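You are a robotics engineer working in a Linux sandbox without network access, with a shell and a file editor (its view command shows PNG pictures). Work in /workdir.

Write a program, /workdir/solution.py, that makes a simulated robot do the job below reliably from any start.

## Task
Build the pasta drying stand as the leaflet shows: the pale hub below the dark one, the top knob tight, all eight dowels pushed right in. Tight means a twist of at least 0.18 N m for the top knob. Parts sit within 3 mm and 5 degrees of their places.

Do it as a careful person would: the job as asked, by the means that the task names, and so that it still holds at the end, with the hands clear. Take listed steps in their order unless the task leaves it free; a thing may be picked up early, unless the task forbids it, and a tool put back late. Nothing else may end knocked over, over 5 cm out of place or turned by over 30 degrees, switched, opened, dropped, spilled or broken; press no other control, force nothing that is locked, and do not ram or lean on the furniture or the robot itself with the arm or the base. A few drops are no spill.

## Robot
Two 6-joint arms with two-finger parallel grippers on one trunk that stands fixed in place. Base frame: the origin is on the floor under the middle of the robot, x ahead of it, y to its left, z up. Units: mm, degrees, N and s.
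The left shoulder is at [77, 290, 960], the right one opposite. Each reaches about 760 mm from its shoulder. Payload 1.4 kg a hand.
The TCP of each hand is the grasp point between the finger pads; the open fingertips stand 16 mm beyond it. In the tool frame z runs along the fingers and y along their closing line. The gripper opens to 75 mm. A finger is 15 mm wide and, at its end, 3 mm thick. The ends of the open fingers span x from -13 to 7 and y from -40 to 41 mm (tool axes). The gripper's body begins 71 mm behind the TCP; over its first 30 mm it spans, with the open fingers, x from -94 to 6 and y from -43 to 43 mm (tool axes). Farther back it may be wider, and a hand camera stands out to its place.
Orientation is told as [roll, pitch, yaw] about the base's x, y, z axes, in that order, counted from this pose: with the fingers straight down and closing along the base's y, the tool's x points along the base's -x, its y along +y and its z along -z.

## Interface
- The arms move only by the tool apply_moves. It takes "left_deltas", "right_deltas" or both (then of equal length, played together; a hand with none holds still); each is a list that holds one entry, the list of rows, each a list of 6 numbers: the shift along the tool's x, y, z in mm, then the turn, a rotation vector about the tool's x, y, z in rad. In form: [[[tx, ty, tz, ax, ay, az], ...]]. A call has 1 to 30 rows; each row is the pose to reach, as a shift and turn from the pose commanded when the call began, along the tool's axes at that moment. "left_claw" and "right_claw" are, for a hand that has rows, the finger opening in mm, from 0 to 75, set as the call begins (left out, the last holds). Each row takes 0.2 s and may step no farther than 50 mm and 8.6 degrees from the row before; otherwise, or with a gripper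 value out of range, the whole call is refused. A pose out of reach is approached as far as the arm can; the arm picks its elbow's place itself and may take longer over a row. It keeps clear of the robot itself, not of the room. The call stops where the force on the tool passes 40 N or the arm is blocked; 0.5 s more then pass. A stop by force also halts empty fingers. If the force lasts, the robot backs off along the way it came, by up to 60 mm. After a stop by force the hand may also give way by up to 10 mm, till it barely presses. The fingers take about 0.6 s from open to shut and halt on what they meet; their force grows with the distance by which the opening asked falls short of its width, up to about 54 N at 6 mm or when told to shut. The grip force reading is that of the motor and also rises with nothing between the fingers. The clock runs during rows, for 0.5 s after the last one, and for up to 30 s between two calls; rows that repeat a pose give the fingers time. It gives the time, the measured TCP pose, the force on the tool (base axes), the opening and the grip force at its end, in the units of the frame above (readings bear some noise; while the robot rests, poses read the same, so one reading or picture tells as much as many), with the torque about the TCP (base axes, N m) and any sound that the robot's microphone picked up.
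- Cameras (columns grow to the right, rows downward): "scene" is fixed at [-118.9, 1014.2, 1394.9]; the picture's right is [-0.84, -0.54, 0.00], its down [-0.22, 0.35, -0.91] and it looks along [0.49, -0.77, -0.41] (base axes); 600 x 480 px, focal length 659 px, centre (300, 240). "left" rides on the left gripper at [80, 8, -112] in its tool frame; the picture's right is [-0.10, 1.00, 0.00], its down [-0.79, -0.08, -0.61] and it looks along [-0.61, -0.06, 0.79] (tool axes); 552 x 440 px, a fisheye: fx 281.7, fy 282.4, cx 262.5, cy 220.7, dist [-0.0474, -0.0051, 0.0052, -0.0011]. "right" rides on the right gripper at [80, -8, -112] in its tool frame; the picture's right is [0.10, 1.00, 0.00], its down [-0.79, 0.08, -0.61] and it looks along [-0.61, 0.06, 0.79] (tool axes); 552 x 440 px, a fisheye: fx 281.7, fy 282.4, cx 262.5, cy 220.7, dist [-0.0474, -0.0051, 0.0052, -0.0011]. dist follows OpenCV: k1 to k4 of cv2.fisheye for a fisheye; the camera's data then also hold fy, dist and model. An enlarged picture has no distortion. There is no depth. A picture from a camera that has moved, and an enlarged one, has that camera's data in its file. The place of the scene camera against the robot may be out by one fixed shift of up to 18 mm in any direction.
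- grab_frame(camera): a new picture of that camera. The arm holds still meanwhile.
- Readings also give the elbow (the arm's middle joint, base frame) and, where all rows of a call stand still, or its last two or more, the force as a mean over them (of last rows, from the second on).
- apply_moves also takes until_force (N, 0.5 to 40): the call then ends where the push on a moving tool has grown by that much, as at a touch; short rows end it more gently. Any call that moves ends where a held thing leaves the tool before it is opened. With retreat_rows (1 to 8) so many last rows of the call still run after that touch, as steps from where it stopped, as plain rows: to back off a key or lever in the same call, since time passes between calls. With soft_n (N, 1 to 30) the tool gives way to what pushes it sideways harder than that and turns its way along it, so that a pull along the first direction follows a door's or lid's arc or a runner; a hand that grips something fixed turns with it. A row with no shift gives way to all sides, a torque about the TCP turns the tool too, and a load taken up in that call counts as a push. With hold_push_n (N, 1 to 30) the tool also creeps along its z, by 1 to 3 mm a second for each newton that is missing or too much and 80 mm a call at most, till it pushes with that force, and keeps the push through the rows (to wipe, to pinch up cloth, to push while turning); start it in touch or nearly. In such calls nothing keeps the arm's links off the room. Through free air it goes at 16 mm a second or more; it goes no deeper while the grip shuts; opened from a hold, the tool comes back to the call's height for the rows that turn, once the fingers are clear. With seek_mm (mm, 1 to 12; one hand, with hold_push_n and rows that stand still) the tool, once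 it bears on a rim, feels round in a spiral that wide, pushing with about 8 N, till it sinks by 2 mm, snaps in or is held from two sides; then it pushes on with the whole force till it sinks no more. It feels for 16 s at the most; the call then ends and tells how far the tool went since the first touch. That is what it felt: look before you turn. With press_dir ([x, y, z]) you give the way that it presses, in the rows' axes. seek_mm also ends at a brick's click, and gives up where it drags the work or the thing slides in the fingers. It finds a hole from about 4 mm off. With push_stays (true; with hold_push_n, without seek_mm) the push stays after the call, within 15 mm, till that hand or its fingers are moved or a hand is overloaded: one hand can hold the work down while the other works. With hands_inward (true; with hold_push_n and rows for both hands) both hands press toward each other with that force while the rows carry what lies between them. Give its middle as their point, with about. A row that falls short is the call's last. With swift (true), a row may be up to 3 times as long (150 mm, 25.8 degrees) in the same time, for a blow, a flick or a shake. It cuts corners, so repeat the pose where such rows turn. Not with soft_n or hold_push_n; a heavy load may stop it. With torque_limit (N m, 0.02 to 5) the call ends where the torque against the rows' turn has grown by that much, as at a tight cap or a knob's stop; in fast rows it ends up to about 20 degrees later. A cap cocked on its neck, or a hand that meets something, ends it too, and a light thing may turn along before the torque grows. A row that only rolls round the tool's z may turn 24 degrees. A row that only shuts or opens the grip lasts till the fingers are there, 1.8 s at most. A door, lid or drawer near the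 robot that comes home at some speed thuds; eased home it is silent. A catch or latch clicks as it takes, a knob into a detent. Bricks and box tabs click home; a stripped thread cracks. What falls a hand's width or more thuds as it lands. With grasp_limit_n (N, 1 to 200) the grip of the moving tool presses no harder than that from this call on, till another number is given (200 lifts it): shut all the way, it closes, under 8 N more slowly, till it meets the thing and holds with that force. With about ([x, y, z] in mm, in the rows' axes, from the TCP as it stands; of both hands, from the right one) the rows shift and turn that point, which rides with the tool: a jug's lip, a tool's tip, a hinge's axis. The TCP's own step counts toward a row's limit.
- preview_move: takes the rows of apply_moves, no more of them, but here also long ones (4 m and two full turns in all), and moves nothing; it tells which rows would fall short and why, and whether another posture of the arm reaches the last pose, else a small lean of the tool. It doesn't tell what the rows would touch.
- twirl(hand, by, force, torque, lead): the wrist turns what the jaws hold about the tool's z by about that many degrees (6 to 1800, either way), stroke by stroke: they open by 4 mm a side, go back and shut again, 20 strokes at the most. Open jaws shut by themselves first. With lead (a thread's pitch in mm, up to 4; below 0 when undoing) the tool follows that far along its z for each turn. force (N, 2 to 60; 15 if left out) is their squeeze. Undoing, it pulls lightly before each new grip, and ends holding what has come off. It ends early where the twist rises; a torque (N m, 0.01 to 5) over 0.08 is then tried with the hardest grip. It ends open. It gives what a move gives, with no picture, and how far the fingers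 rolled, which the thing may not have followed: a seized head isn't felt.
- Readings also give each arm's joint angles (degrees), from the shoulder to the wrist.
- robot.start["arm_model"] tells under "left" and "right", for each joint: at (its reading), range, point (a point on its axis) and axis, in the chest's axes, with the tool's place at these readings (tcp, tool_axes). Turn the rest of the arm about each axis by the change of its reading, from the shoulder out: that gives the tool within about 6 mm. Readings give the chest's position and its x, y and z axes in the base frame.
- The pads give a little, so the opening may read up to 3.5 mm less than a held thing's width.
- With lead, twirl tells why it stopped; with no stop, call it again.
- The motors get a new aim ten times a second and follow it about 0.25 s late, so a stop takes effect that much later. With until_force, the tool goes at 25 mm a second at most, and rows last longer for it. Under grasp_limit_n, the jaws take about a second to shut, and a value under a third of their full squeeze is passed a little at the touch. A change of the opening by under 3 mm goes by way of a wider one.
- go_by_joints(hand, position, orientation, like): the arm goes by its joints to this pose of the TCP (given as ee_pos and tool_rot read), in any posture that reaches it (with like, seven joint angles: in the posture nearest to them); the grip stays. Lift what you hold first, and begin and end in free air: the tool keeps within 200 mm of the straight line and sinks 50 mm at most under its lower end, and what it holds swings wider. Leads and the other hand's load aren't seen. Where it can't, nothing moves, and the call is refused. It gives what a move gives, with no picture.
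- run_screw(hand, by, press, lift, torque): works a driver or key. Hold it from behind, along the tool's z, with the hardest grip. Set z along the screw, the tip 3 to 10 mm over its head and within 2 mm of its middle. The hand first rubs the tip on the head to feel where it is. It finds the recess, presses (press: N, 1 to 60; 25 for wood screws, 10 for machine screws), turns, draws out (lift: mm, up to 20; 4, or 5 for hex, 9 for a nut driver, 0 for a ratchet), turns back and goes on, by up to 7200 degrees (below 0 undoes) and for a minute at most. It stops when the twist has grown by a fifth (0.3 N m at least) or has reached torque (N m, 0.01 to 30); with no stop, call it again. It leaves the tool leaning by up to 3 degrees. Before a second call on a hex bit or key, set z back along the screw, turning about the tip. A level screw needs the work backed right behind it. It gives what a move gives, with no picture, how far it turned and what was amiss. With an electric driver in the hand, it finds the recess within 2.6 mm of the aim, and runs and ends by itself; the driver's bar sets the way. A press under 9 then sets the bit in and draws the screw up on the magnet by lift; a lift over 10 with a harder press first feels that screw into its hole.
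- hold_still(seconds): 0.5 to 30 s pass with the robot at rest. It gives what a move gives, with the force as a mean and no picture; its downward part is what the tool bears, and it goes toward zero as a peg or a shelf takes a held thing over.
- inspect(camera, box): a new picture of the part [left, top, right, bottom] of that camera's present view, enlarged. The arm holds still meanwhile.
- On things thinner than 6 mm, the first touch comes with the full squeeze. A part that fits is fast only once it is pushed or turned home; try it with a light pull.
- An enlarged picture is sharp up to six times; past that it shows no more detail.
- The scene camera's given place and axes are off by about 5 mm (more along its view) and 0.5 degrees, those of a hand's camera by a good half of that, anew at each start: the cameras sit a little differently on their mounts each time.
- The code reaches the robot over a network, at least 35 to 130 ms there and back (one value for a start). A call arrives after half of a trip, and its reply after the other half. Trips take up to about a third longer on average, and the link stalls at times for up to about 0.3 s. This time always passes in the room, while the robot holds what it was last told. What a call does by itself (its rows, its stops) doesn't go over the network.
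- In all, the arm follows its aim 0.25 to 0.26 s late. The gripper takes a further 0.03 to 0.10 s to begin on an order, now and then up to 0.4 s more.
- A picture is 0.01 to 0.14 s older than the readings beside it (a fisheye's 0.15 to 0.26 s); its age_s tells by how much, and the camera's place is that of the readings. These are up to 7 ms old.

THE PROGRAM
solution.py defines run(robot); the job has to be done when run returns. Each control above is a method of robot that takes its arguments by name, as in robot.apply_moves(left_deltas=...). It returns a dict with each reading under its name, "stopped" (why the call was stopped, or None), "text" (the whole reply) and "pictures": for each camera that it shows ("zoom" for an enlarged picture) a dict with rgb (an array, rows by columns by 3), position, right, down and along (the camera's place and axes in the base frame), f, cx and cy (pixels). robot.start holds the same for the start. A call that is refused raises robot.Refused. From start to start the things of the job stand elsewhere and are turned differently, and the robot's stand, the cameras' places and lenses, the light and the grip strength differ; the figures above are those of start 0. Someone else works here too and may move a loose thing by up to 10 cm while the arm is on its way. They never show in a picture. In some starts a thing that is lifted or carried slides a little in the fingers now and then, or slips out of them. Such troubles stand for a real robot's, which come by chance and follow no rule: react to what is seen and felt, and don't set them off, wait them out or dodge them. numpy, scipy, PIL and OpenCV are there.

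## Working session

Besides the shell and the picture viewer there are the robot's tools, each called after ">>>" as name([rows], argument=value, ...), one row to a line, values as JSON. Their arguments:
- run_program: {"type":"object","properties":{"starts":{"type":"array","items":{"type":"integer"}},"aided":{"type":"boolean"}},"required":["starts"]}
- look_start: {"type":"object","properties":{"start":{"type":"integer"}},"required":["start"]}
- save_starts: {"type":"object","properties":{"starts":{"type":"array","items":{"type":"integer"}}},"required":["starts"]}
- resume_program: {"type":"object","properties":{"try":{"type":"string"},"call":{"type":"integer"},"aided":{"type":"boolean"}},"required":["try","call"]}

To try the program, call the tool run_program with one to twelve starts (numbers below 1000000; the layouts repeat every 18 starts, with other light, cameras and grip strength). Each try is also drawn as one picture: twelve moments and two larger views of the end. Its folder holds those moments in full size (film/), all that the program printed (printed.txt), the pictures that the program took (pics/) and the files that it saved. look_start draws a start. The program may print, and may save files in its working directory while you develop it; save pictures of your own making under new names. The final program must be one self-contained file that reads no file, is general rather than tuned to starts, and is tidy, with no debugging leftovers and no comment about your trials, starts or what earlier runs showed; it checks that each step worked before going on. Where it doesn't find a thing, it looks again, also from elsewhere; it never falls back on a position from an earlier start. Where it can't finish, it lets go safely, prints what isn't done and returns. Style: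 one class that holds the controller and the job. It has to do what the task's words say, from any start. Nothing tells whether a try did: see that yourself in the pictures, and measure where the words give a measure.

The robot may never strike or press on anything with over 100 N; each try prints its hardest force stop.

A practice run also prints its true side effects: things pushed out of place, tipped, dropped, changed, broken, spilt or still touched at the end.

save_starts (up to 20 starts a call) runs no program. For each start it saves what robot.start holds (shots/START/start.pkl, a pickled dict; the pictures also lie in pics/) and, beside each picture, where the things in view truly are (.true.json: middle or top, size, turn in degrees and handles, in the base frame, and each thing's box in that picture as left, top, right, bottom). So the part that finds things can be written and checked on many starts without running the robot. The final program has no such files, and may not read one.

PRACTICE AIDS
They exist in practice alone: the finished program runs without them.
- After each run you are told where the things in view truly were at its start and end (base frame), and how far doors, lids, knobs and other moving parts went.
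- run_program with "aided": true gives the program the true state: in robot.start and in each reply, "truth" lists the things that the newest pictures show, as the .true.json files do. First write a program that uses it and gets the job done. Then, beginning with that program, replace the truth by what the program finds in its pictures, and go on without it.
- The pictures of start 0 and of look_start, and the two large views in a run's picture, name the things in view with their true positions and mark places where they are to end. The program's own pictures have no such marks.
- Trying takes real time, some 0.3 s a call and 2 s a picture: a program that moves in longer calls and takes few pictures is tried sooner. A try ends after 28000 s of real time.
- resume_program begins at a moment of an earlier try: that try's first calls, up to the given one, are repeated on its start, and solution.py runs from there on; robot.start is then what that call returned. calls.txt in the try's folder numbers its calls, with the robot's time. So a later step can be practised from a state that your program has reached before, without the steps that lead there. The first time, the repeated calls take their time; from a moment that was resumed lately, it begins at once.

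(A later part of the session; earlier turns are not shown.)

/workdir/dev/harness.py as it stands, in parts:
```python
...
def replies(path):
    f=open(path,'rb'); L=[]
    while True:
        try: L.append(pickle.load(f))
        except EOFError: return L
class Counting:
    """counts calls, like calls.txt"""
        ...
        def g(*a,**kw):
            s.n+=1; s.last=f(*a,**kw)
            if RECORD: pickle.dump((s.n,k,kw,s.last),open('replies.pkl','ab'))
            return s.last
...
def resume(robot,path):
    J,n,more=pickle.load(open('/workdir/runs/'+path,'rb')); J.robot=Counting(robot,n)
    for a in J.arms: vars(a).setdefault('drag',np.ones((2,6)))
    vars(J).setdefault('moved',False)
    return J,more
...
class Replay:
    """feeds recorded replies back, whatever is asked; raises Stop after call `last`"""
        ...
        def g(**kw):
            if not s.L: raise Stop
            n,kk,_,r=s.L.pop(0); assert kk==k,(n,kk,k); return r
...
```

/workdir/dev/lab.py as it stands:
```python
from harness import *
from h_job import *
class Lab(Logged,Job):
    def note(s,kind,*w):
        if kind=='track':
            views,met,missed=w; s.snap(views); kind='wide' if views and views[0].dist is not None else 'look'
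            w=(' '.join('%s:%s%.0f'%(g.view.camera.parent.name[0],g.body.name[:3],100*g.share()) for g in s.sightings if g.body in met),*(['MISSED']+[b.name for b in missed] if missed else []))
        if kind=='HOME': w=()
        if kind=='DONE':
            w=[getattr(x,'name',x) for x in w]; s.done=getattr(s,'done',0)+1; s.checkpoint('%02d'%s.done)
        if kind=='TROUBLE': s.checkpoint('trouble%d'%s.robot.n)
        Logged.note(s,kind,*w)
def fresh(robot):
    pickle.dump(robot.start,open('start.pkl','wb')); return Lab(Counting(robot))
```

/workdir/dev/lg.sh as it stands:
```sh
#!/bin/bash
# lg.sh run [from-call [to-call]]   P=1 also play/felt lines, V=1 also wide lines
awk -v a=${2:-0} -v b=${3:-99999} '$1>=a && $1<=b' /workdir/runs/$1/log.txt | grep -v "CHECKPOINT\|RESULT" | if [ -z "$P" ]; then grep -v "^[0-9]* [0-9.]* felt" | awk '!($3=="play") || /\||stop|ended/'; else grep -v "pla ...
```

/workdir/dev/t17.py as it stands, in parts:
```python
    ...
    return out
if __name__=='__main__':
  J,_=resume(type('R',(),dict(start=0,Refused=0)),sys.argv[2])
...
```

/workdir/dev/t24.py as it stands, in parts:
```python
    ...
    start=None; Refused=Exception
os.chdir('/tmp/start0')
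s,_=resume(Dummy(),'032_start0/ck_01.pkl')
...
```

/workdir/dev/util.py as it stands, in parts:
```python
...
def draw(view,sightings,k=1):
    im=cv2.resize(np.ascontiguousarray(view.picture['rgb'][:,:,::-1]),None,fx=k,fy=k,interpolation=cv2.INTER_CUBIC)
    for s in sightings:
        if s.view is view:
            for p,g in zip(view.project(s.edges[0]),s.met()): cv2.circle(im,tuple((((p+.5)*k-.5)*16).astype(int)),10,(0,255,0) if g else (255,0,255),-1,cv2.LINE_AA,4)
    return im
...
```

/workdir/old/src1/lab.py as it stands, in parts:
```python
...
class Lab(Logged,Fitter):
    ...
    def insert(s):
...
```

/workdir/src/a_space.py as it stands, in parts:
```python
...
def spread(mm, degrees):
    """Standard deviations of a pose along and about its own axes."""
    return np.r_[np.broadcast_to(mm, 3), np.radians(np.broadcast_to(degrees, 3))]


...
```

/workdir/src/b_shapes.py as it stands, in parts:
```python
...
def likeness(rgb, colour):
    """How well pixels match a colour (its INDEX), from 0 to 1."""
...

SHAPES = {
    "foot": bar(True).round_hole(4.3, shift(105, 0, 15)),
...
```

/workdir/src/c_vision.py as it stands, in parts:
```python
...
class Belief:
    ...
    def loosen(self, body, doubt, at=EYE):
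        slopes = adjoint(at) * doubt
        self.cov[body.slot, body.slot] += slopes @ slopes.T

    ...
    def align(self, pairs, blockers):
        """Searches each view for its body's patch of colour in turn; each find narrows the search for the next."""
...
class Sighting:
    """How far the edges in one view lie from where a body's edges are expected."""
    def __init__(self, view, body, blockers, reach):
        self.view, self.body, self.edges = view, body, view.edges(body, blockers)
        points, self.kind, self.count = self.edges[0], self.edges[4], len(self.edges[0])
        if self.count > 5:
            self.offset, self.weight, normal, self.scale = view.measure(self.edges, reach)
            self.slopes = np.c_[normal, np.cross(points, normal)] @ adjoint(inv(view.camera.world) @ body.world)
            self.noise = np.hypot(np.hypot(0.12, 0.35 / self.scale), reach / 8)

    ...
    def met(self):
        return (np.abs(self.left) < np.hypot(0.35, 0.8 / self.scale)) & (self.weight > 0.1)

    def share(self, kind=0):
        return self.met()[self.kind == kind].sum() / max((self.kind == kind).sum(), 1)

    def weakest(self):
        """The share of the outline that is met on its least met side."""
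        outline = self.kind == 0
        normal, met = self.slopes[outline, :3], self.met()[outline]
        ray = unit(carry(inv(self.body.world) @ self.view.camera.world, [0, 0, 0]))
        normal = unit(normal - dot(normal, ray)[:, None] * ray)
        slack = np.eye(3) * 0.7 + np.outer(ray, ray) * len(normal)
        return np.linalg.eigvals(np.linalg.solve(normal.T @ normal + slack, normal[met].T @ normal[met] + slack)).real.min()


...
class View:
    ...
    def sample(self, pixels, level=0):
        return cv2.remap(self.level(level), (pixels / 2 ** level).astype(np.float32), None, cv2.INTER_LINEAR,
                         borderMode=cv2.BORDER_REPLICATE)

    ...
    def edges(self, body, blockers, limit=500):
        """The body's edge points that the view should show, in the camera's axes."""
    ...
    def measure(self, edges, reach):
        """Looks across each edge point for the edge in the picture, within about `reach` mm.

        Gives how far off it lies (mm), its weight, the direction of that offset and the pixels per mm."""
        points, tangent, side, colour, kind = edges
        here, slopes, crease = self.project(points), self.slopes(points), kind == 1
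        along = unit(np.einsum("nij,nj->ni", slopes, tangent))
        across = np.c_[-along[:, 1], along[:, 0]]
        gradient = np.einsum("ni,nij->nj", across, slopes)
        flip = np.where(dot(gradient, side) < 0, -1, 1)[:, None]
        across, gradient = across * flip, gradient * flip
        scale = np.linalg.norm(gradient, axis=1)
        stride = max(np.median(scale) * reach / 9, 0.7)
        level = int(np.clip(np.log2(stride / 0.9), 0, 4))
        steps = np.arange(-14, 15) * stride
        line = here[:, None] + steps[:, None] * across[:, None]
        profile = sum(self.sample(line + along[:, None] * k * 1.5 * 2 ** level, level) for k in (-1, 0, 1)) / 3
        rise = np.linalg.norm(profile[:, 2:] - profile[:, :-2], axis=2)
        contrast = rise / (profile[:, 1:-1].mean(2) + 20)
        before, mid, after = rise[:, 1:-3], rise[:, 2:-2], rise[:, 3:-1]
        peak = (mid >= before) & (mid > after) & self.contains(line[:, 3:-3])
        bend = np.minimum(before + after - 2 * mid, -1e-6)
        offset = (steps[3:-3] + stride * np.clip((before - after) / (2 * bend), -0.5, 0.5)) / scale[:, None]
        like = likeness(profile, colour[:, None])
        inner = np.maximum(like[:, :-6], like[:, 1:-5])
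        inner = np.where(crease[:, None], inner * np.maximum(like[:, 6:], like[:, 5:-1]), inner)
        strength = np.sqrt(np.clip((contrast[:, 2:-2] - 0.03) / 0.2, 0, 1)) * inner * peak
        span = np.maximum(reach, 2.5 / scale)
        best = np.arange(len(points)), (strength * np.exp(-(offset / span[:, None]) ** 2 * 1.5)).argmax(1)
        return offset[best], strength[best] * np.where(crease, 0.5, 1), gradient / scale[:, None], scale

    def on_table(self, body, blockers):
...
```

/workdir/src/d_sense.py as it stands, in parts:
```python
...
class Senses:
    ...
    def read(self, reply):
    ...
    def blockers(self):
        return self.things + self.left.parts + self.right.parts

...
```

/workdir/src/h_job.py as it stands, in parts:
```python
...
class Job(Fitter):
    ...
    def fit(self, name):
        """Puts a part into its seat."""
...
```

View /workdir/v/a.jpg

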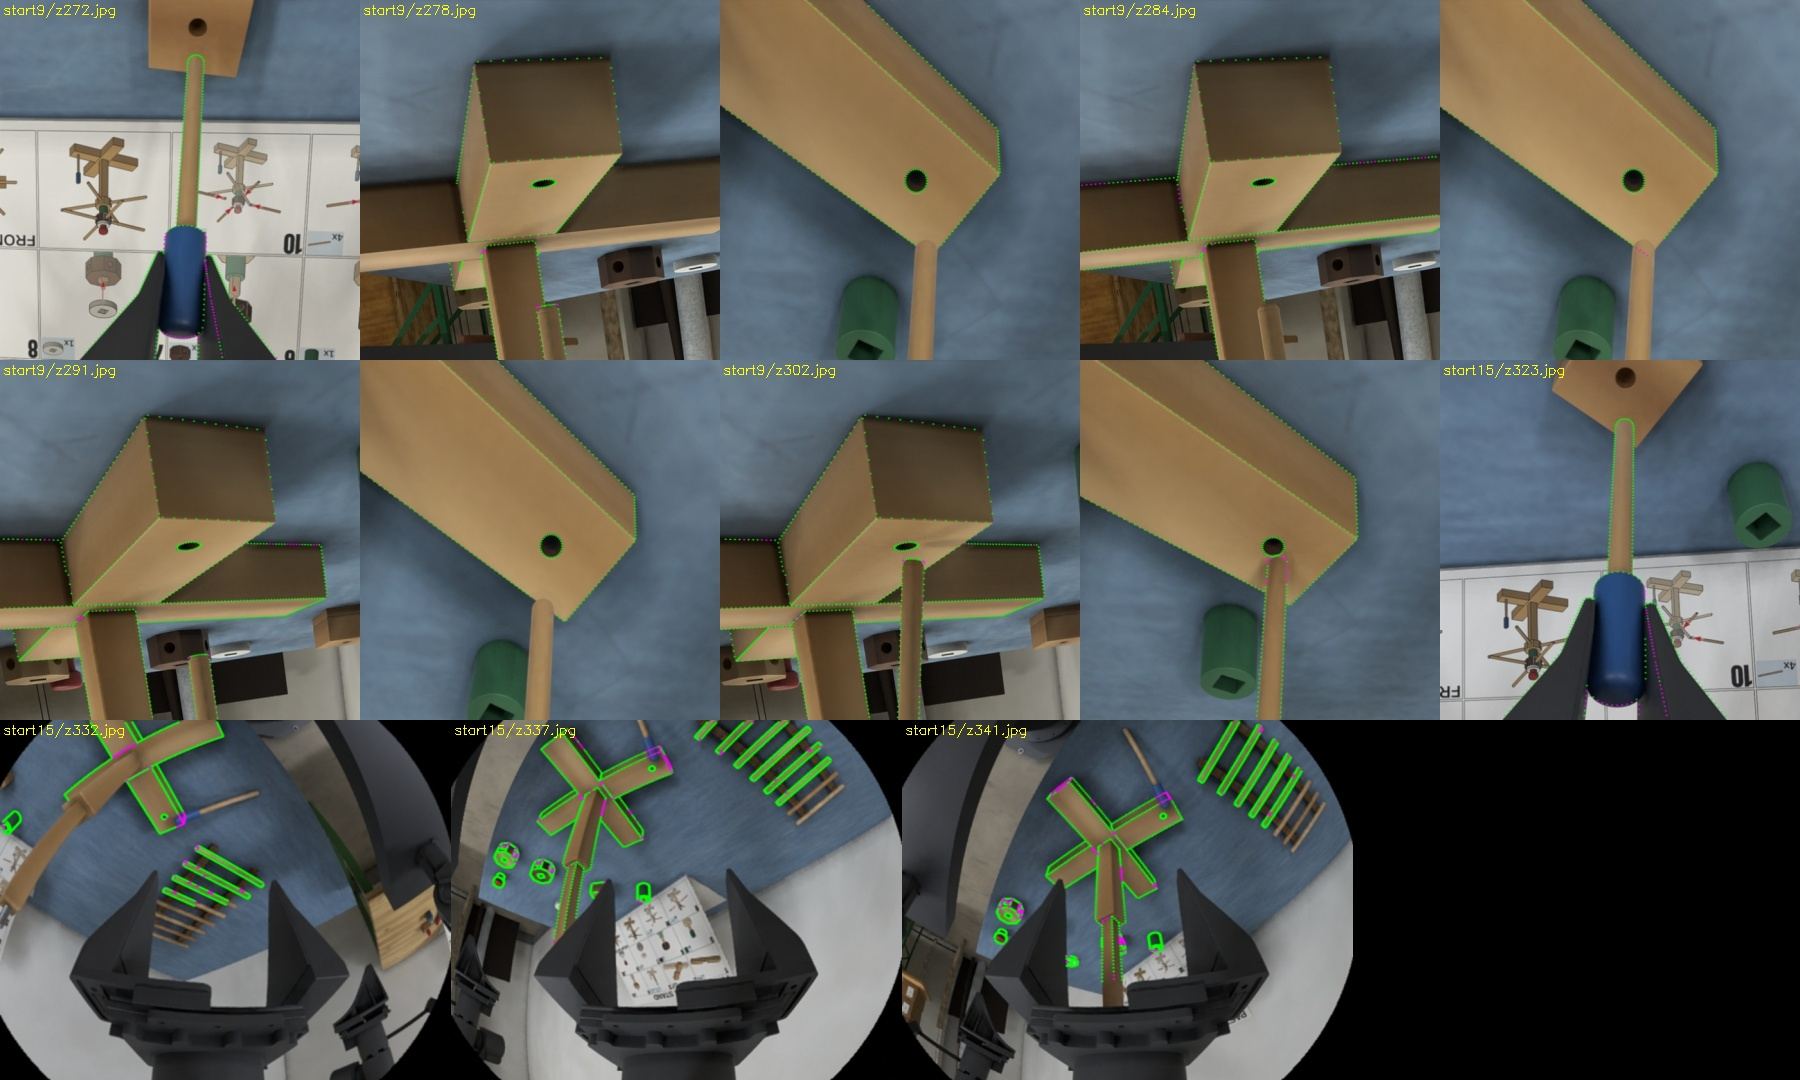

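```bash
cd /workdir/dev; df -h /workdir | tail -1; du -sh ../runs; cat > grab.py <<'E'
# grab.py RUN ck(or -) 'code' call...: replays and dumps the inputs of track() at these calls to cases/
from lab import *
run,ck,code=sys.argv[1:4]; calls=list(map(int,sys.argv[4:])); os.makedirs('/workdir/dev/cases',exist_ok=True)
n=0 if ck=='-' else pickle.load(open(f'/workdir/runs/{run}/ck_{ck}.pkl','rb'))[1]
R=Replay(run,max(calls),n); s=Lab(Counting(R)) if ck=='-' else resume(R,f'{run}/ck_{ck}.pkl')[0]
old=Lab.track
def track(s,views,bodies):
    if s.robot.n in calls: s.sightings=[]; pickle.dump((s,views,bodies),open(f'/workdir/dev/cases/{run}_{s.robot.n}.pkl','wb'))
    return old(s,views,bodies)
Lab.track=track
try: exec(code)
except Stop: pass
E
python3 -W ignore grab.py 033_start0 04 "s.persist(s.fit,'rod')" 313 315 319 321
python3 -W ignore grab.py 033_start0 02 "s.persist(s.fit,'cross')" 111 112 177 179 182 184 188 198 200 &
python3 -W ignore grab.py 033_start9 04 "s.persist(s.fit,'rod')" 272 278 281 284 291 294 302; wait
python3 -W ignore grab.py 033_start7 02 "s.persist(s.fit,'cross')" 89 90 91 92; ls cases
cat > case.py <<'E'
from lab import *
import harness
harness.RECORD=False; os.chdir('/tmp/start0')
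class D: n=0
def load(name):
    s,views,bodies=pickle.load(open(f'/workdir/dev/cases/{name}.pkl','rb')); s.robot=D(); return s,views,bodies
if __name__=='__main__':
  ims=[]
  for name in sys.argv[1:]:
    s,views,bodies=load(name); bl=s.blockers()
    if os.environ.get('RAW'):
        pairs=[(v,b) for v in views for b in bodies if (v.edges(b,bl,100)[4]==0).sum()>8]
        s.belief.align(pairs,bl); s.sightings=s.belief.fit(pairs,bl,(5,3.5,2.2,1.4,1))
    else: s.track(views,bodies)
    print(name,' '.join('%s:%s %.0f/%.0f'%(g.view.camera.parent.name[0],g.body.name[:3],100*g.share(),100*g.weakest()) for g in s.sightings))
    for v in views:
        i=draw(v,s.sightings); ims.append(cv2.resize(i,(i.shape[1]*520//i.shape[0],520),interpolation=cv2.INTER_AREA))
  rows=[np.hstack(ims[i:i+3]) for i in range(0,len(ims),3)]; W=max(r.shape[1] for r in rows)
  cv2.imwrite('/workdir/v/a.jpg',np.vstack([np.pad(r,((0,0),(0,W-r.shape[1]),(0,0))) for r in rows]))
E
RAW=1 python3 -W ignore case.py 033_start0_313 033_start0_319 033_start7_90 033_start9_278 033_start7_89
```

```text
/dev/vda        252G  4.2G   77G   6% /
2.7G	../runs
Trouble: the rod is not where it was
Trouble: the rod cannot be made out
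Trouble: the cross is not where it was
033_start0_111.pkl
033_start0_112.pkl
033_start0_177.pkl
033_start0_179.pkl
033_start0_182.pkl
033_start0_184.pkl
033_start0_188.pkl
033_start0_198.pkl
033_start0_200.pkl
033_start0_313.pkl
033_start0_315.pkl
033_start0_319.pkl
033_start0_321.pkl
033_start7_89.pkl
033_start7_90.pkl
033_start7_91.pkl
033_start7_92.pkl
033_start9_272.pkl
033_start9_278.pkl
033_start9_281.pkl
033_start9_284.pkl
033_start9_291.pkl
033_start9_294.pkl
033_start9_302.pkl
033_start0_313 r:rod 42/38
033_start0_319 r:rod 34/21 r:fin 92/89 r:fin 100/100
033_start7_90 l:cro 3/1 l:fin 98/88 l:fin 97/86
033_start9_278 l:rod 69/57 l:foo 99/99 l:cro 85/27 l:pos 90/82 r:rod 80/9 r:foo 100/100
033_start7_89 l:foo 96/49 l:kno 81/74 l:blo 82/73 l:rod 72/34 l:pos 78/31 l:pal 91/84 l:spa 84/75 l:dar 67/63 l:dis 97/94 l:cro 6/1
```

View /workdir/v/a.jpg

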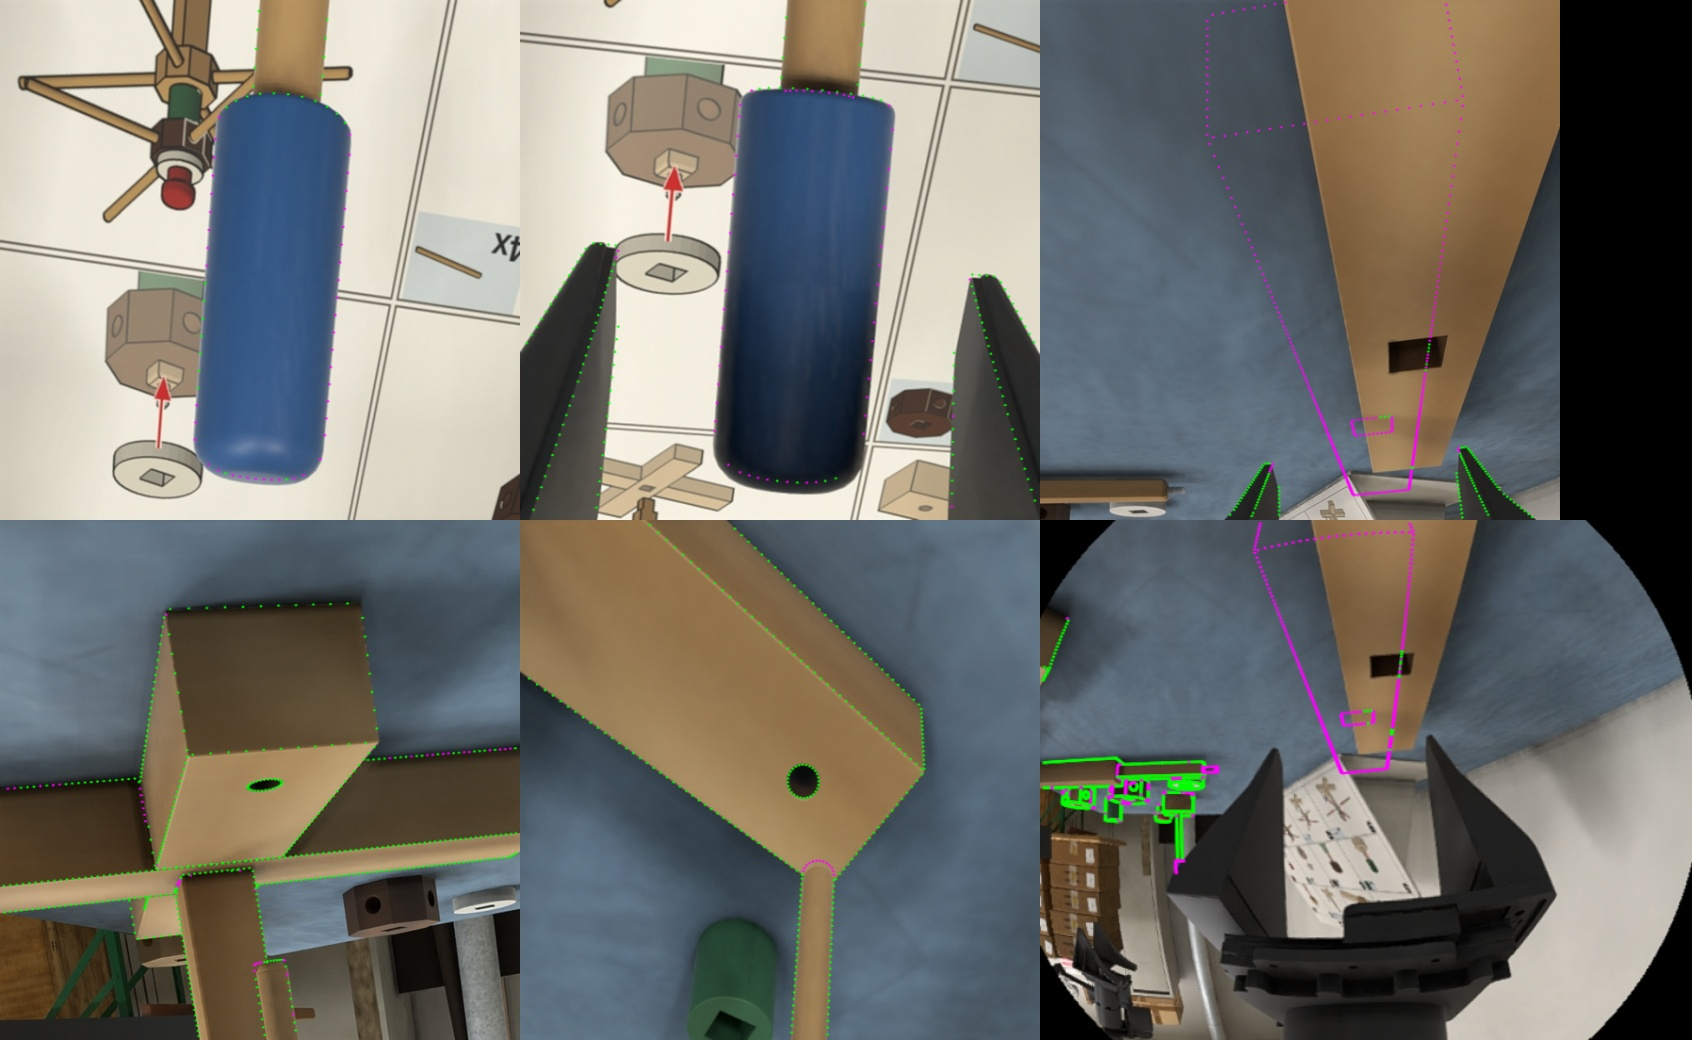

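```bash
cd /workdir/dev; P=1 ./lg.sh 033_start0 106 128 | grep play; cat > t25.py <<'E'
from case import *
for r in (-20,-10,0,10,20):
    s,views,bodies=load('033_start0_111'); c=s.one('cross'); s.belief.loosen(c,spread(3,5)); c.local=c.local@rot('x',r)
    bl=s.blockers(); g=s.belief.fit([(views[0],c)],bl,(9,7,5,3.5,2.2,1.4,1))
    print(r,g[0].share(),g[0].weakest(),'y_part in tool',c.local[:3,1],'x',c.local[:3,0],'tcp in part',inv(c.local)[:3,3])
s,views,bodies=load('033_start0_111'); c=s.one('cross');print(c.local[:3,1],c.local[:3,0],inv(c.local)[:3,3])
E
python3 -W ignore t25.py; P=1 ./lg.sh 033_start7 131 156
```

```text
108 play l 1 {'left_claw': 0.0} F [0. 0. 1.] w 44.6 at [681.3 19.7 776.3] 
109 play l 6 F [-9. 2. -2.] w 43.8 at [680.7 20.6 823.6] 
115 play l 18 F [0. -0. 0.] w 43.8 at [403.1 167.8 825.4] 
122 play l 4 F [-0. 1. -0.] w 43.8 at [399. 169.5 782.6] 
123 play l 7 F [-1. -0. 2.] w 43.8 at [402. 168.9 777.2] 
124 play l 2 F [-1. 0. -4.] w 43.8 at [402.6 169.4 778.4] 
125 play l 2 {'left_claw': 60.0} F [0. -2. -2.] w 59.9 at [402.5 169.1 778.2] 
126 play l 9 F [0. 0. -1.] w 59.9 at [374.9 159.8 846.1] 
-20 0.3848684210526316 0.24884084780734805 y_part in tool [ 0.08 -1.    0.04] x [ 0.62  0.02 -0.79] tcp in part [ 63.17 -12.39  18.12]
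-10 0.6910828025477707 0.5758772705678659 y_part in tool [-0.05 -0.99 -0.11] x [ 0.61  0.06 -0.79] tcp in part [66.86 -2.04 20.47]
0 0.5 0.22076083849860362 y_part in tool [-0.26 -0.94 -0.22] x [ 0.62  0.01 -0.78] tcp in part [65.68  4.22 22.5 ]
10 0.4311377245508982 0.11513639252550245 y_part in tool [-0.38 -0.87 -0.31] x [ 0.62  0.01 -0.78] tcp in part [62.35  7.04 24.15]
20 0.39221556886227543 0.12585510225797486 y_part in tool [-0.48 -0.79 -0.39] x [ 0.62  0.01 -0.79] tcp in part [63.5  11.51 21.89]
[-0.28 -0.93 -0.24] [ 0.63  0.   -0.78] [62.11 -2.36 21.24]
131 look l:cro96 r:cro99 r:foo94
131 SEEN [6.6 -7.0 7.9 -0.2 -2.8 -0.2] foot [370.7 14.3]
134 play l 10 F [1. -1. 1.] w 43.7 at [324.1 53.1 790.2] 
134 felt [6.4 -7.6 -1.4 -0.4 -3.1 -0.]
135 play l 5 F [1. -1. 0.] w 43.7 at [324.7 54.2 790.2] 
135 felt [5.3 -8.0 -1.5 -0.4 -3.4 0.0]
136 play l 5 F [-0. -0. 1.] w 43.7 at [325.4 55.5 789.6] 
136 felt [4.1 -8.4 -1.9 -0.3 -3.5 -0.2]
137 play l 5 F [-1. -0. -0.] w 43.7 at [327.7 58.8 789.7] 
137 felt [0.1 -9.1 -1.9 -0.4 -3.4 -0.2]
138 play l 5 F [-0. 0. -1.] w 43.7 at [325.6 63.7 784.2] 
138 felt [-1.6 -14.6 -8.6 -1.8 -3.5 -0.3]
139 play l 9 F [-0. 1. 1.] w 43.7 at [319.3 66.2 777.3] 
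139 felt [-0.1 -20.7 -15.3 -1.5 -0.3 -0.4]
143 look l:cro97 r:cro98 r:foo96
143 SEEN [-0.0 -18.3 -13.8 -1.2 -0.1 -0.0] foot [370.4 15.6]
144 play l 11 F [1. 0. -1.] w 43.7 at [327.6 58.2 773.3] 
144 felt [0.0 -6.7 -15.7 2.4 0.2 0.0]
145 play l 5 F [-2. 2. 2.] w 43.7 at [328.3 58.4 773.1] 
145 felt [-0.6 -6.4 -16.0 2.3 0.1 0.0]
146 play l 5 F [-2. 1. 1.] w 43.7 at [330.5 56.9 773.4] 
146 felt [-1.1 -3.8 -15.7 2.2 0.1 0.0]
147 play l 5 F [-2. 1. 1.] w 43.7 at [332.9 54.3 772.9] 
147 felt [-1.0 -0.3 -16.1 2.3 0.2 0.1]
148 play l 5 F [-3. 2. 2.] w 43.7 at [334.1 52.9 773.1] 
148 felt [-0.7 1.4 -16.1 2.2 0.2 0.0]
149 play l 5 F [-2. 2. 1.] w 43.7 at [336.7 50.4 773.1] 
149 felt [-0.9 5.1 -16.0 2.3 0.2 0.0]
150 play l 9 F [-2. 1. 2.] w 43.7 at [339.7 49.4 774.5] 
150 felt [-2.4 7.4 -15.8 0.9 0.2 0.1]
151 play l 12 F [-0. 1. 2.] w 43.7 at [340.1 48.5 775.2] 
151 felt [-1.3 8.2 -15.5 0.5 0.3 -0.8]
155 look l:cro98 r:cro97 r:foo98
155 SEEN [-0.2 -6.3 -15.2 0.6 0.5 -0.2] foot [382. 6.5]
156 play l 11 F [-0. 0. -2.] w 43.7 at [338.9 51. 797.5] 
156 felt [-0.3 -9.5 5.5 -0.8 0.1 -0.1]
```

```bash
cd /workdir/dev; rm -rf ../old/src2; cp -r ../src ../old/src2; (python3 -W ignore grab.py 033_start0 01 "s.persist(s.lay_foot); [s.persist(s.fit,n) for n in ('cross','post','rod')]" $(seq 67 322) >/dev/null 2>&1;  python3 -W ignore grab.py 033_start7 01 "s.persist(s.lay_foot); [s.persist(s.fit,n) for n in ('cross','post','rod')]" $(seq 59 200) > /dev/null 2>&1) & 
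python3 -W ignore grab.py 033_start9 01 "s.persist(s.lay_foot); [s.persist(s.fit,n) for n in ('cross','post','rod')]" $(seq 55 325) >/dev/null 2>&1; python3 -W ignore grab.py 033_start15 01 "s.persist(s.lay_foot); [s.persist(s.fit,n) for n in ('cross','post','rod')]" $(seq 96 380) >/dev/null 2>&1; wait; ls cases | wc -l; du -sh cases; python3 - <<'E'
import pickle,sys
sys.path.insert(0,'/workdir/dev')
from harness import *
L=replies('/workdir/runs/031_start3/replies.pkl')
for n,k,kw,r in L:
    if k=='inspect' and 'truth' in r: print(r['truth']); break
E
```

```text
274
3.5G	cases
[{'name': 'drilled foot bar', 'centre': [412.0, 62.0, 755.0], 'size': [260.0, 44.0, 30.0], 'yaw': 166.0, 'tilt': 0, 'foot_top_z': [740.0, 770.0]}, {'name': 'cross bar', 'centre': [412.0, 62.0, 755.0], 'size': [260.0, 44.0, 30.0], 'yaw': 76.0, 'tilt': 0, 'foot_top_z': [740.0, 770.0]}, {'name': 'post', 'centre': [412.0, 62.0, 894.0], 'size': [26.0, 26.0, 307.0], 'yaw': -15.0, 'tilt': 0, 'foot_top_z': [741.0, 1048.0]}, {'name': 'lifting rod', 'centre': [310.0, 87.0, 815.0], 'size': [16.0, 16.0, 140.0], 'yaw': -60.0, 'tilt': 0, 'foot_top_z': [745.0, 885.0]}, {'name': 'pale hub', 'centre': [412.0, 62.0, 944.0], 'size': [56.0, 56.0, 28.0], 'yaw': 165.0, 'tilt': 0, 'foot_top_z': [930.0, 958.0]}, {'name': 'dowel', 'centre': [416.0, 400.0, 757.0], 'size': [10.0, 10.0, 160.0], 'yaw': 175.0, 'tilt': 90, 'foot_top_z': [751.0, 763.0]}, {'name': 'dowel', 'centre': [458.0, 396.0, 757.0], 'size': [10.0, 10.0, 160.0], 'yaw': 175.0, 'tilt': 90, 'foot_top_z': [751.0, 763.0]}, {'name': 'dowel', 'centre': [499.0, 392.0, 757.0], 'size': [10.0, 10.0, 160.0], 'yaw': 175.0, 'tilt': 90, 'foot_top_z': [751.0, 763.0]}, {'name': 'dowel', 'centre': [541.0, 388.0, 757.0], 'size': [10.0, 10.0, 160.0], 'yaw': 175.0, 'tilt': 90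, 'foot_top_z': [751.0, 763.0]}, {'name': 'dark hub', 'centre': [412.0, 62.0, 1012.0], 'size': [56.0, 56.0, 28.0], 'yaw': -15.0, 'tilt': 0, 'foot_top_z': [998.0, 1026.0]}, {'name': 'dowel', 'centre': [583.0, 384.0, 757.0], 'size': [10.0, 10.0, 160.0], 'yaw': 175.0, 'tilt': 90, 'foot_top_z': [751.0, 763.0]}, {'name': 'dowel', 'centre': [625.0, 380.0, 757.0], 'size': [10.0, 10.0, 160.0], 'yaw': 175.0, 'tilt': 90, 'foot_top_z': [751.0, 763.0]}, {'name': 'dowel', 'centre': [667.0, 376.0, 757.0], 'size': [10.0, 10.0, 160.0], 'yaw': 175.0, 'tilt': 90, 'foot_top_z': [751.0, 763.0]}, {'name': 'dowel', 'centre': [708.0, 372.0, 757.0], 'size': [10.0, 10.0, 160.0], 'yaw': 175.0, 'tilt': 90, 'foot_top_z': [751.0, 763.0]}, {'name': 'spacer', 'centre': [412.0, 62.0, 978.0], 'size': [31.0, 31.0, 40.0], 'yaw': 75.0, 'tilt': 0, 'foot_top_z': [958.0, 998.0]}, {'name': 'cover disc', 'centre': [412.0, 62.0, 1031.0], 'size': [46.0, 46.0, 10.0], 'yaw': -105.0, 'tilt': 0, 'foot_top_z': [1026.0, 1036.0]}]
```

```bash
cd /workdir; cat > dev/marks.py <<'E'
from case import *
import glob
names=sorted((os.path.basename(p)[:-4] for p in glob.glob('/workdir/dev/cases/*.pkl')),key=lambda n:(n.rsplit('_',1)[0],int(n.rsplit('_',1)[1])))
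k=int(sys.argv[1]); out={}
for name in names[k::2]:
    s,views,bodies=load(name); bl=s.blockers()
    pairs=[(v,b) for v in views for b in bodies if (v.edges(b,bl,100)[4]==0).sum()>8]
    s.belief.align(pairs,bl); S=s.belief.fit(pairs,bl,(5,3.5,2.2,1.4,1))
    for g in S: out[name,g.view.camera.parent.name[0],g.view.dist is not None,g.body.name,s.things.index(g.body) if g.body in s.things else -1]=(g.share(),g.mark() if hasattr(g,'mark') else min(g.share(),g.weakest()+.1),g.count)
pickle.dump(out,open(f'/tmp/marks_{sys.argv[2]}_{k}.pkl','wb'))
E
cd dev; time (python3 -W ignore marks.py 0 old & python3 -W ignore marks.py 1 old; wait); cd ..; python3 - <<'E'
p='src/c_vision.py'; s=open(p).read()
s=s.replace('''            self.offset, self.weight, normal, self.scale = view.measure(self.edges, reach)''','''            self.offset, self.weight, normal, self.scale, self.plain = view.measure(self.edges, reach)''')
s=s.replace('''    def weakest(self):
        """The share of the outline that is met on its least met side."""
        outline = self.kind == 0
''','''    def mark(self):
        """How well the body is borne out; an edge that is not seen against its own colour does not count against it."""
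        telling = (self.kind == 0) & (self.met() | ~self.plain)
        return min(self.met()[telling].sum() / max(telling.sum(), 1), self.weakest(telling) + 0.1, self.share() + 0.2)

    def weakest(self, outline):
        """The share of an outline that is met on its least met side."""
''')
s=s.replace('''        Gives how far off it lies (mm), its weight, the direction of that offset and the pixels per mm."""''','''        Gives how far off it lies (mm), its weight, the direction of that offset, the pixels per mm and whether
        both sides have the body's colour."""''')
s=s.replace('''        steps = np.arange(-14, 15) * stride
        line = here[:, None] + steps[:, None] * across[:, None]
        profile = sum(self.sample(line + along[:, None] * k * 1.5 * 2 ** level, level) for k in (-1, 0, 1)) / 3
''','''        steps = np.arange(-17, 15) * stride
        line = here[:, None] + steps[:, None] * across[:, None]
        profile = sum(self.sample(line + along[:, None] * k * 1.5 * 2 ** level, level) for k in (-1, 0, 1)) / 3
        deep = likeness(profile, colour[:, None])
        steps, line, profile, like = steps[3:], line[:, 3:], profile[:, 3:], deep[:, 3:]
''')
s=s.replace('''        like = likeness(profile, colour[:, None])
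        inner = np.maximum(like[:, :-6], like[:, 1:-5])
''','''        inner = np.max([like[:, :-6], like[:, 1:-5], 0.5 * deep[:, :-9]], 0)
''')
s=s.replace('''        return offset[best], strength[best] * np.where(crease, 0.5, 1), gradient / scale[:, None], scale
''','''        plain = np.minimum(like[:, 10:13].max(1), like[:, 17:21].mean(1)) > 0.4
        return offset[best], strength[best] * np.where(crease, 0.5, 1), gradient / scale[:, None], scale, plain
''')
open(p,'w').write(s)
E
cd dev; (python3 -W ignore marks.py 0 new & python3 -W ignore marks.py 1 new; wait); cat > cmpm.py <<'E'
import pickle,numpy as np,sys
L=lambda t:{k:v for i in (0,1) for k,v in pickle.load(open(f'/tmp/marks_{t}_{i}.pkl','rb')).items()}
a,b=L(sys.argv[1]),L(sys.argv[2])
for wide in (False,True):
  for n in sorted({k[3] for k in b}):
    ks=[k for k in b if k in a and k[2]==wide and k[3]==n]
    if ks: print('wide' if wide else 'close',n,len(ks),'old',np.percentile([a[k][1] for k in ks],[5,15,50]).round(2),'new',np.percentile([b[k][1] for k in ks],[5,15,50]).round(2))
for k in sorted(b):
    if k in a and not k[2] and min(a[k][1],b[k][1])<.55 and 'fin' not in k[3]: print(k[:2],k[3],np.round(a[k],2),np.round(b[k],2))
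for k in sorted(b):
    if k in a and k[2] and k[3] in('foot','cross') and min(a[k][1],b[k][1])<.6: print('wide',k[:2],k[3],np.round(a[k],2),np.round(b[k],2))
E
python3 cmpm.py old new
```

```text
close cross 142 old [0.37 0.9  0.98] new [0.69 0.96 1.  ]
close disc 5 old [0.85 0.89 0.99] new [0.86 0.9  0.99]
close finger+ 58 old [0.49 0.81 0.95] new [0.46 0.86 0.96]
close finger- 60 old [0.86 0.92 0.98] new [0.9  0.93 0.99]
close foot 141 old [0.73 0.95 1.  ] new [0.76 0.96 1.  ]
close post 48 old [0.86 0.9  0.95] new [0.97 0.99 1.  ]
close rod 30 old [0.19 0.26 0.64] new [0.36 0.65 0.95]
wide block 87 old [0.6  0.7  0.86] new [0.65 0.74 0.89]
wide cross 122 old [0.19 0.8  0.92] new [0.52 0.85 0.97]
wide dark 81 old [0.49 0.56 0.78] new [0.76 0.82 0.92]
wide disc 83 old [0.62 0.69 0.76] new [0.64 0.71 0.84]
wide dowel 304 old [0.18 0.42 0.73] new [0.18 0.43 0.81]
wide foot 123 old [0.59 0.82 0.98] new [0.72 0.9  0.99]
wide knob 69 old [0.33 0.48 0.82] new [0.52 0.62 0.88]
wide pale 74 old [0.72 0.81 0.93] new [0.74 0.82 0.94]
wide post 118 old [0.52 0.65 0.79] new [0.64 0.75 0.89]
wide rod 93 old [0.25 0.44 0.71] new [0.51 0.67 0.82]
wide spacer 100 old [0.49 0.78 0.9 ] new [0.49 0.78 0.91]
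('033_start0_112', 'l') cross [1.50e-01 1.20e-01 3.43e+02] [1.70e-01 2.40e-01 3.47e+02]
('033_start0_114', 'l') cross [1.6e-01 1.6e-01 3.4e+02] [1.6e-01 2.8e-01 3.4e+02]
('033_start0_118', 'l') cross [2.60e-01 1.20e-01 3.67e+02] [2.60e-01 3.00e-01 3.61e+02]
('033_start0_120', 'l') cross [2.50e-01 1.40e-01 3.93e+02] [2.40e-01 3.70e-01 3.93e+02]
('033_start0_179', 'l') foot [ 0.31  0.31 42.  ] [ 0.31  0.5  42.  ]
('033_start0_179', 'r') foot [  0.32   0.21 165.  ] [  0.35   0.34 165.  ]
('033_start0_184', 'l') foot [ 0.2  0.2 52. ] [ 0.2  0.4 52. ]
('033_start0_184', 'r') foot [  0.21   0.21 140.  ] [  0.22   0.32 140.  ]
('033_start0_188', 'l') foot [ 0.18  0.18 56.  ] [ 0.2   0.38 56.  ]
('033_start0_188', 'r') foot [  0.39   0.3  130.  ] [  0.41   0.41 130.  ]
('033_start0_200', 'r') foot [  0.51   0.46 163.  ] [  0.5    0.58 163.  ]
('033_start0_313', 'r') rod [ 0.42  0.42 72.  ] [ 0.76  0.64 72.  ]
('033_start0_315', 'r') rod [ 0.4  0.4 72. ] [ 0.79  0.68 72.  ]
('033_start0_319', 'r') rod [ 0.34  0.31 81.  ] [ 0.41  0.35 80.  ]
('033_start0_321', 'r') rod [ 0.41  0.34 83.  ] [ 0.47  0.38 83.  ]
('033_start15_211', 'l') cross [  0.93   0.45 227.  ] [  0.93   0.45 227.  ]
('033_start7_90', 'l') cross [3.00e-02 3.00e-02 3.75e+02] [3.00e-02 4.00e-02 3.74e+02]
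('033_start7_92', 'l') cross [2.00e-02 2.00e-02 3.75e+02] [3.00e-02 4.00e-02 3.73e+02]
('033_start9_278', 'l') cross [  0.85   0.37 244.  ] [  0.85   0.88 244.  ]
('033_start9_278', 'r') rod [ 0.8   0.19 66.  ] [ 0.8  1.  66. ]
('033_start9_281', 'l') cross [  0.87   0.37 242.  ] [  0.87   0.91 242.  ]
('033_start9_281', 'l') rod [ 0.66  0.52 32.  ] [ 0.66  0.76 32.  ]
('033_start9_281', 'r') rod [ 0.8   0.19 66.  ] [ 0.8  1.  66. ]
('033_start9_284', 'l') cross [  0.85   0.38 244.  ] [  0.84   0.88 245.  ]
('033_start9_284', 'l') rod [ 0.55  0.15 33.  ] [ 0.55  0.2  33.  ]
('033_start9_284', 'r') rod [ 0.79  0.19 66.  ] [ 0.79  0.98 66.  ]
('033_start9_291', 'r') rod [ 0.84  0.27 67.  ] [ 0.84  0.92 67.  ]
('033_start9_294', 'r') rod [ 0.86  0.26 66.  ] [ 0.86  1.   66.  ]
('033_start9_298', 'r') rod [ 0.86  0.26 66.  ] [ 0.86  1.   66.  ]
wide ('033_start0_111', 'l') cross [3.30e-01 2.20e-01 3.41e+02] [  0.36   0.56 342.  ]
wide ('033_start0_113', 'l') cross [2.30e-01 1.90e-01 3.44e+02] [2.40e-01 4.00e-01 3.44e+02]
wide ('033_start0_117', 'l') cross [3.10e-01 1.60e-01 3.95e+02] [3.10e-01 4.80e-01 3.93e+02]
wide ('033_start0_119', 'l') cross [3.00e-01 1.50e-01 3.74e+02] [3.10e-01 5.10e-01 3.92e+02]
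wide ('033_start0_121', 'l') cross [3.20e-01 1.70e-01 3.99e+02] [3.20e-01 5.20e-01 3.93e+02]
wide ('033_start0_177', 'l') foot [  0.51   0.51 145.  ] [  0.51   0.67 145.  ]
wide ('033_start0_182', 'l') foot [  0.6   0.6 149. ] [  0.62   0.75 149.  ]
wide ('033_start0_198', 'l') foot [  0.56   0.56 136.  ] [  0.56   0.75 136.  ]
wide ('033_start15_126', 'r') foot [4.00e-02 4.00e-02 3.67e+02] [4.00e-02 6.00e-02 3.67e+02]
wide ('033_start15_332', 'r') foot [  0.83   0.53 330.  ] [  0.83   0.65 330.  ]
wide ('033_start7_88', 'l') cross [1.00e-01 1.00e-01 3.53e+02] [1.00e-01 1.10e-01 3.53e+02]
wide ('033_start7_88', 'l') foot [ 0.96  0.59 25.  ] [ 0.96  0.59 25.  ]
wide ('033_start7_89', 'l') cross [6.00e-02 6.00e-02 3.52e+02] [6.00e-02 8.00e-02 3.52e+02]
wide ('033_start7_89', 'l') foot [ 0.96  0.59 25.  ] [ 0.96  0.59 25.  ]
wide ('033_start7_91', 'l') cross [1.10e-01 1.10e-01 3.53e+02] [1.20e-01 1.10e-01 3.53e+02]
wide ('033_start7_91', 'l') foot [ 0.96  0.59 25.  ] [ 0.96  0.59 25.  ]
real	0m36.159s
user	1m5.771s
sys	0m1.734s
```

```bash
cd /workdir/dev; cat > t25.py <<'E'
from case import *
s,views,bodies=load('033_start0_319'); v=views[0]; print(v.size, s.right.gains)
im=v.levels[0]; k=v.size[0]/520
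for y in (150,300,420):
    row=im[int(y*k)]; x0=int(np.argmax(row[int(185*k):,1]<110))+int(185*k)
    print(y,[(row[x].round().astype(int).tolist(),round(float(likeness(row[x],INDEX['blue'])),1)) for x in range(x0-2,x0+22,3)])
g=Sighting(v,s.one('rod'),s.blockers(),1); print(np.median(g.scale))
E
python3 -W ignore t25.py
```

```text
[552 552] [0.97 1.   1.07]
150 [([138, 126, 116], 0.0), ([124, 125, 126], 0.0), ([116, 124, 140], 0.0), ([77, 89, 111], 0.0), ([65, 79, 105], 0.0), ([59, 76, 104], 0.2), ([53, 71, 101], 0.8), ([49, 69, 102], 1.0)]
300 [([188, 190, 193], 0.0), ([85, 89, 96], 0.0), ([52, 59, 73], 0.0), ([46, 53, 70], 0.0), ([41, 50, 69], 0.0), ([32, 44, 67], 1.0), ([24, 40, 66], 1.0), ([23, 42, 68], 1.0)]
420 [([198, 200, 199], 0.0), ([83, 84, 85], 0.0), ([48, 49, 53], 0.0), ([38, 41, 47], 0.0), ([34, 38, 44], 0.0), ([27, 31, 41], 0.0), ([16, 24, 36], 1.0), ([10, 20, 35], 1.0)]
10.233884833998465
```

```bash
cd /workdir; python3 - <<'E'
p='src/c_vision.py'; s=open(p).read()
s=s.replace('''np.arange(-17, 15) * stride''','''np.arange(-14, 15) * stride''')
s=s.replace('''        deep = likeness(profile, colour[:, None])
        steps, line, profile, like = steps[3:], line[:, 3:], profile[:, 3:], deep[:, 3:]
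''','')
s=s.replace('''        inner = np.max([like[:, :-6], like[:, 1:-5], 0.5 * deep[:, :-9]], 0)
''','''        like, deep = (likeness(rgb, colour[:, None]) for rgb in (
            profile, self.sample(line[:, :-6] - (1.6 * scale[:, None] * across)[:, None], level)))
        inner = np.max([like[:, :-6], like[:, 1:-5], 0.5 * deep], 0)
''')
s=s.replace('''        telling = (self.kind == 0) & (self.met() | ~self.plain)
        return min(self.met()[telling].sum() / max(telling.sum(), 1), self.weakest(telling) + 0.1, self.share() + 0.2)
''','''        weakest = self.weakest((self.kind == 0) & (self.met() | ~self.plain))
        return min(self.share() - 0.2 * (self.body.name in BARS), weakest + 0.1)
''')
open(p,'w').write(s)
p='src/b_shapes.py'; s=open(p).read()
s=s.replace('''SHAPES = {''','''BARS = ("foot", "cross")
SHAPES = {''')
open(p,'w').write(s)
E
cd dev; (python3 -W ignore marks.py 0 new & python3 -W ignore marks.py 1 new; wait); sed -i 's/np.round(a\[k\],2),np.round(b\[k\],2)/"%.2f %.2f %d"%a[k],"|","%.2f %.2f %d"%b[k]/; s/min(a\[k\]\[1\],b\[k\]\[1\])/b[k][1]/' cmpm.py; python3 cmpm.py old new
```

```text
close cross 142 old [0.37 0.9  0.98] new [0.64 0.73 0.78]
close disc 5 old [0.85 0.89 0.99] new [0.99 0.99 0.99]
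close finger+ 58 old [0.49 0.81 0.95] new [0.49 0.86 0.95]
close finger- 60 old [0.86 0.92 0.98] new [0.89 0.93 0.99]
close foot 141 old [0.73 0.95 1.  ] new [0.62 0.76 0.8 ]
close post 48 old [0.86 0.9  0.95] new [0.89 0.91 0.96]
close rod 30 old [0.19 0.26 0.64] new [0.65 0.7  0.86]
wide block 87 old [0.6  0.7  0.86] new [0.68 0.75 0.89]
wide cross 122 old [0.19 0.8  0.92] new [0.12 0.63 0.73]
wide dark 81 old [0.49 0.56 0.78] new [0.67 0.76 0.9 ]
wide disc 83 old [0.62 0.69 0.76] new [0.64 0.72 0.83]
wide dowel 304 old [0.18 0.42 0.73] new [0.18 0.41 0.73]
wide foot 123 old [0.59 0.82 0.98] new [0.59 0.66 0.78]
wide knob 69 old [0.33 0.48 0.82] new [0.55 0.63 0.87]
wide pale 74 old [0.72 0.81 0.93] new [0.74 0.82 0.93]
wide post 118 old [0.52 0.65 0.79] new [0.64 0.73 0.85]
wide rod 93 old [0.25 0.44 0.71] new [0.56 0.72 0.89]
wide spacer 100 old [0.49 0.78 0.9 ] new [0.49 0.79 0.91]
('033_start0_112', 'l') cross 0.15 0.12 343 | 0.18 -0.02 343
('033_start0_114', 'l') cross 0.16 0.16 340 | 0.16 -0.04 340
('033_start0_118', 'l') cross 0.26 0.12 367 | 0.26 0.06 367
('033_start0_120', 'l') cross 0.25 0.14 393 | 0.25 0.05 391
('033_start0_179', 'l') foot 0.31 0.31 42 | 0.31 0.11 42
('033_start0_179', 'r') foot 0.32 0.21 165 | 0.38 0.17 165
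('033_start0_184', 'l') foot 0.20 0.20 52 | 0.20 0.00 52
('033_start0_184', 'r') foot 0.21 0.21 140 | 0.25 0.05 140
('033_start0_188', 'l') foot 0.18 0.18 56 | 0.20 0.00 56
('033_start0_188', 'r') foot 0.39 0.30 130 | 0.42 0.22 131
('033_start0_200', 'r') foot 0.51 0.46 163 | 0.52 0.32 163
('033_start7_90', 'l') cross 0.03 0.03 375 | 0.02 -0.18 374
('033_start7_92', 'l') cross 0.02 0.02 375 | 0.03 -0.17 374
('033_start9_284', 'l') rod 0.55 0.15 33 | 0.56 0.20 34
wide ('033_start0_111', 'l') cross 0.33 0.22 341 | 0.36 0.16 342
wide ('033_start0_113', 'l') cross 0.23 0.19 344 | 0.24 0.04 345
wide ('033_start0_117', 'l') cross 0.31 0.16 395 | 0.31 0.11 393
wide ('033_start0_119', 'l') cross 0.30 0.15 374 | 0.30 0.10 395
wide ('033_start0_121', 'l') cross 0.32 0.17 399 | 0.32 0.12 397
wide ('033_start0_177', 'l') foot 0.51 0.51 145 | 0.51 0.31 145
wide ('033_start0_182', 'l') foot 0.60 0.60 149 | 0.61 0.41 149
wide ('033_start0_198', 'l') foot 0.56 0.56 136 | 0.56 0.36 136
wide ('033_start0_82', 'l') cross 0.80 0.80 212 | 0.80 0.60 212
wide ('033_start15_126', 'r') foot 0.04 0.04 367 | 0.04 -0.16 367
wide ('033_start15_332', 'r') cross 0.80 0.80 205 | 0.80 0.60 205
wide ('033_start15_344', 'l') cross 0.77 0.77 138 | 0.78 0.58 138
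wide ('033_start15_347', 'l') cross 0.75 0.75 212 | 0.75 0.55 212
wide ('033_start15_371', 'l') cross 0.64 0.63 150 | 0.70 0.50 150
wide ('033_start7_88', 'l') cross 0.10 0.10 353 | 0.10 -0.10 353
wide ('033_start7_88', 'l') foot 0.96 0.59 25 | 0.96 0.59 25
wide ('033_start7_89', 'l') cross 0.06 0.06 352 | 0.06 -0.14 352
wide ('033_start7_89', 'l') foot 0.96 0.59 25 | 0.96 0.59 25
wide ('033_start7_91', 'l') cross 0.11 0.11 353 | 0.12 -0.08 353
wide ('033_start7_91', 'l') foot 0.96 0.59 25 | 0.96 0.59 25
wide ('033_start9_323', 'r') cross 0.80 0.80 104 | 0.80 0.60 104
```

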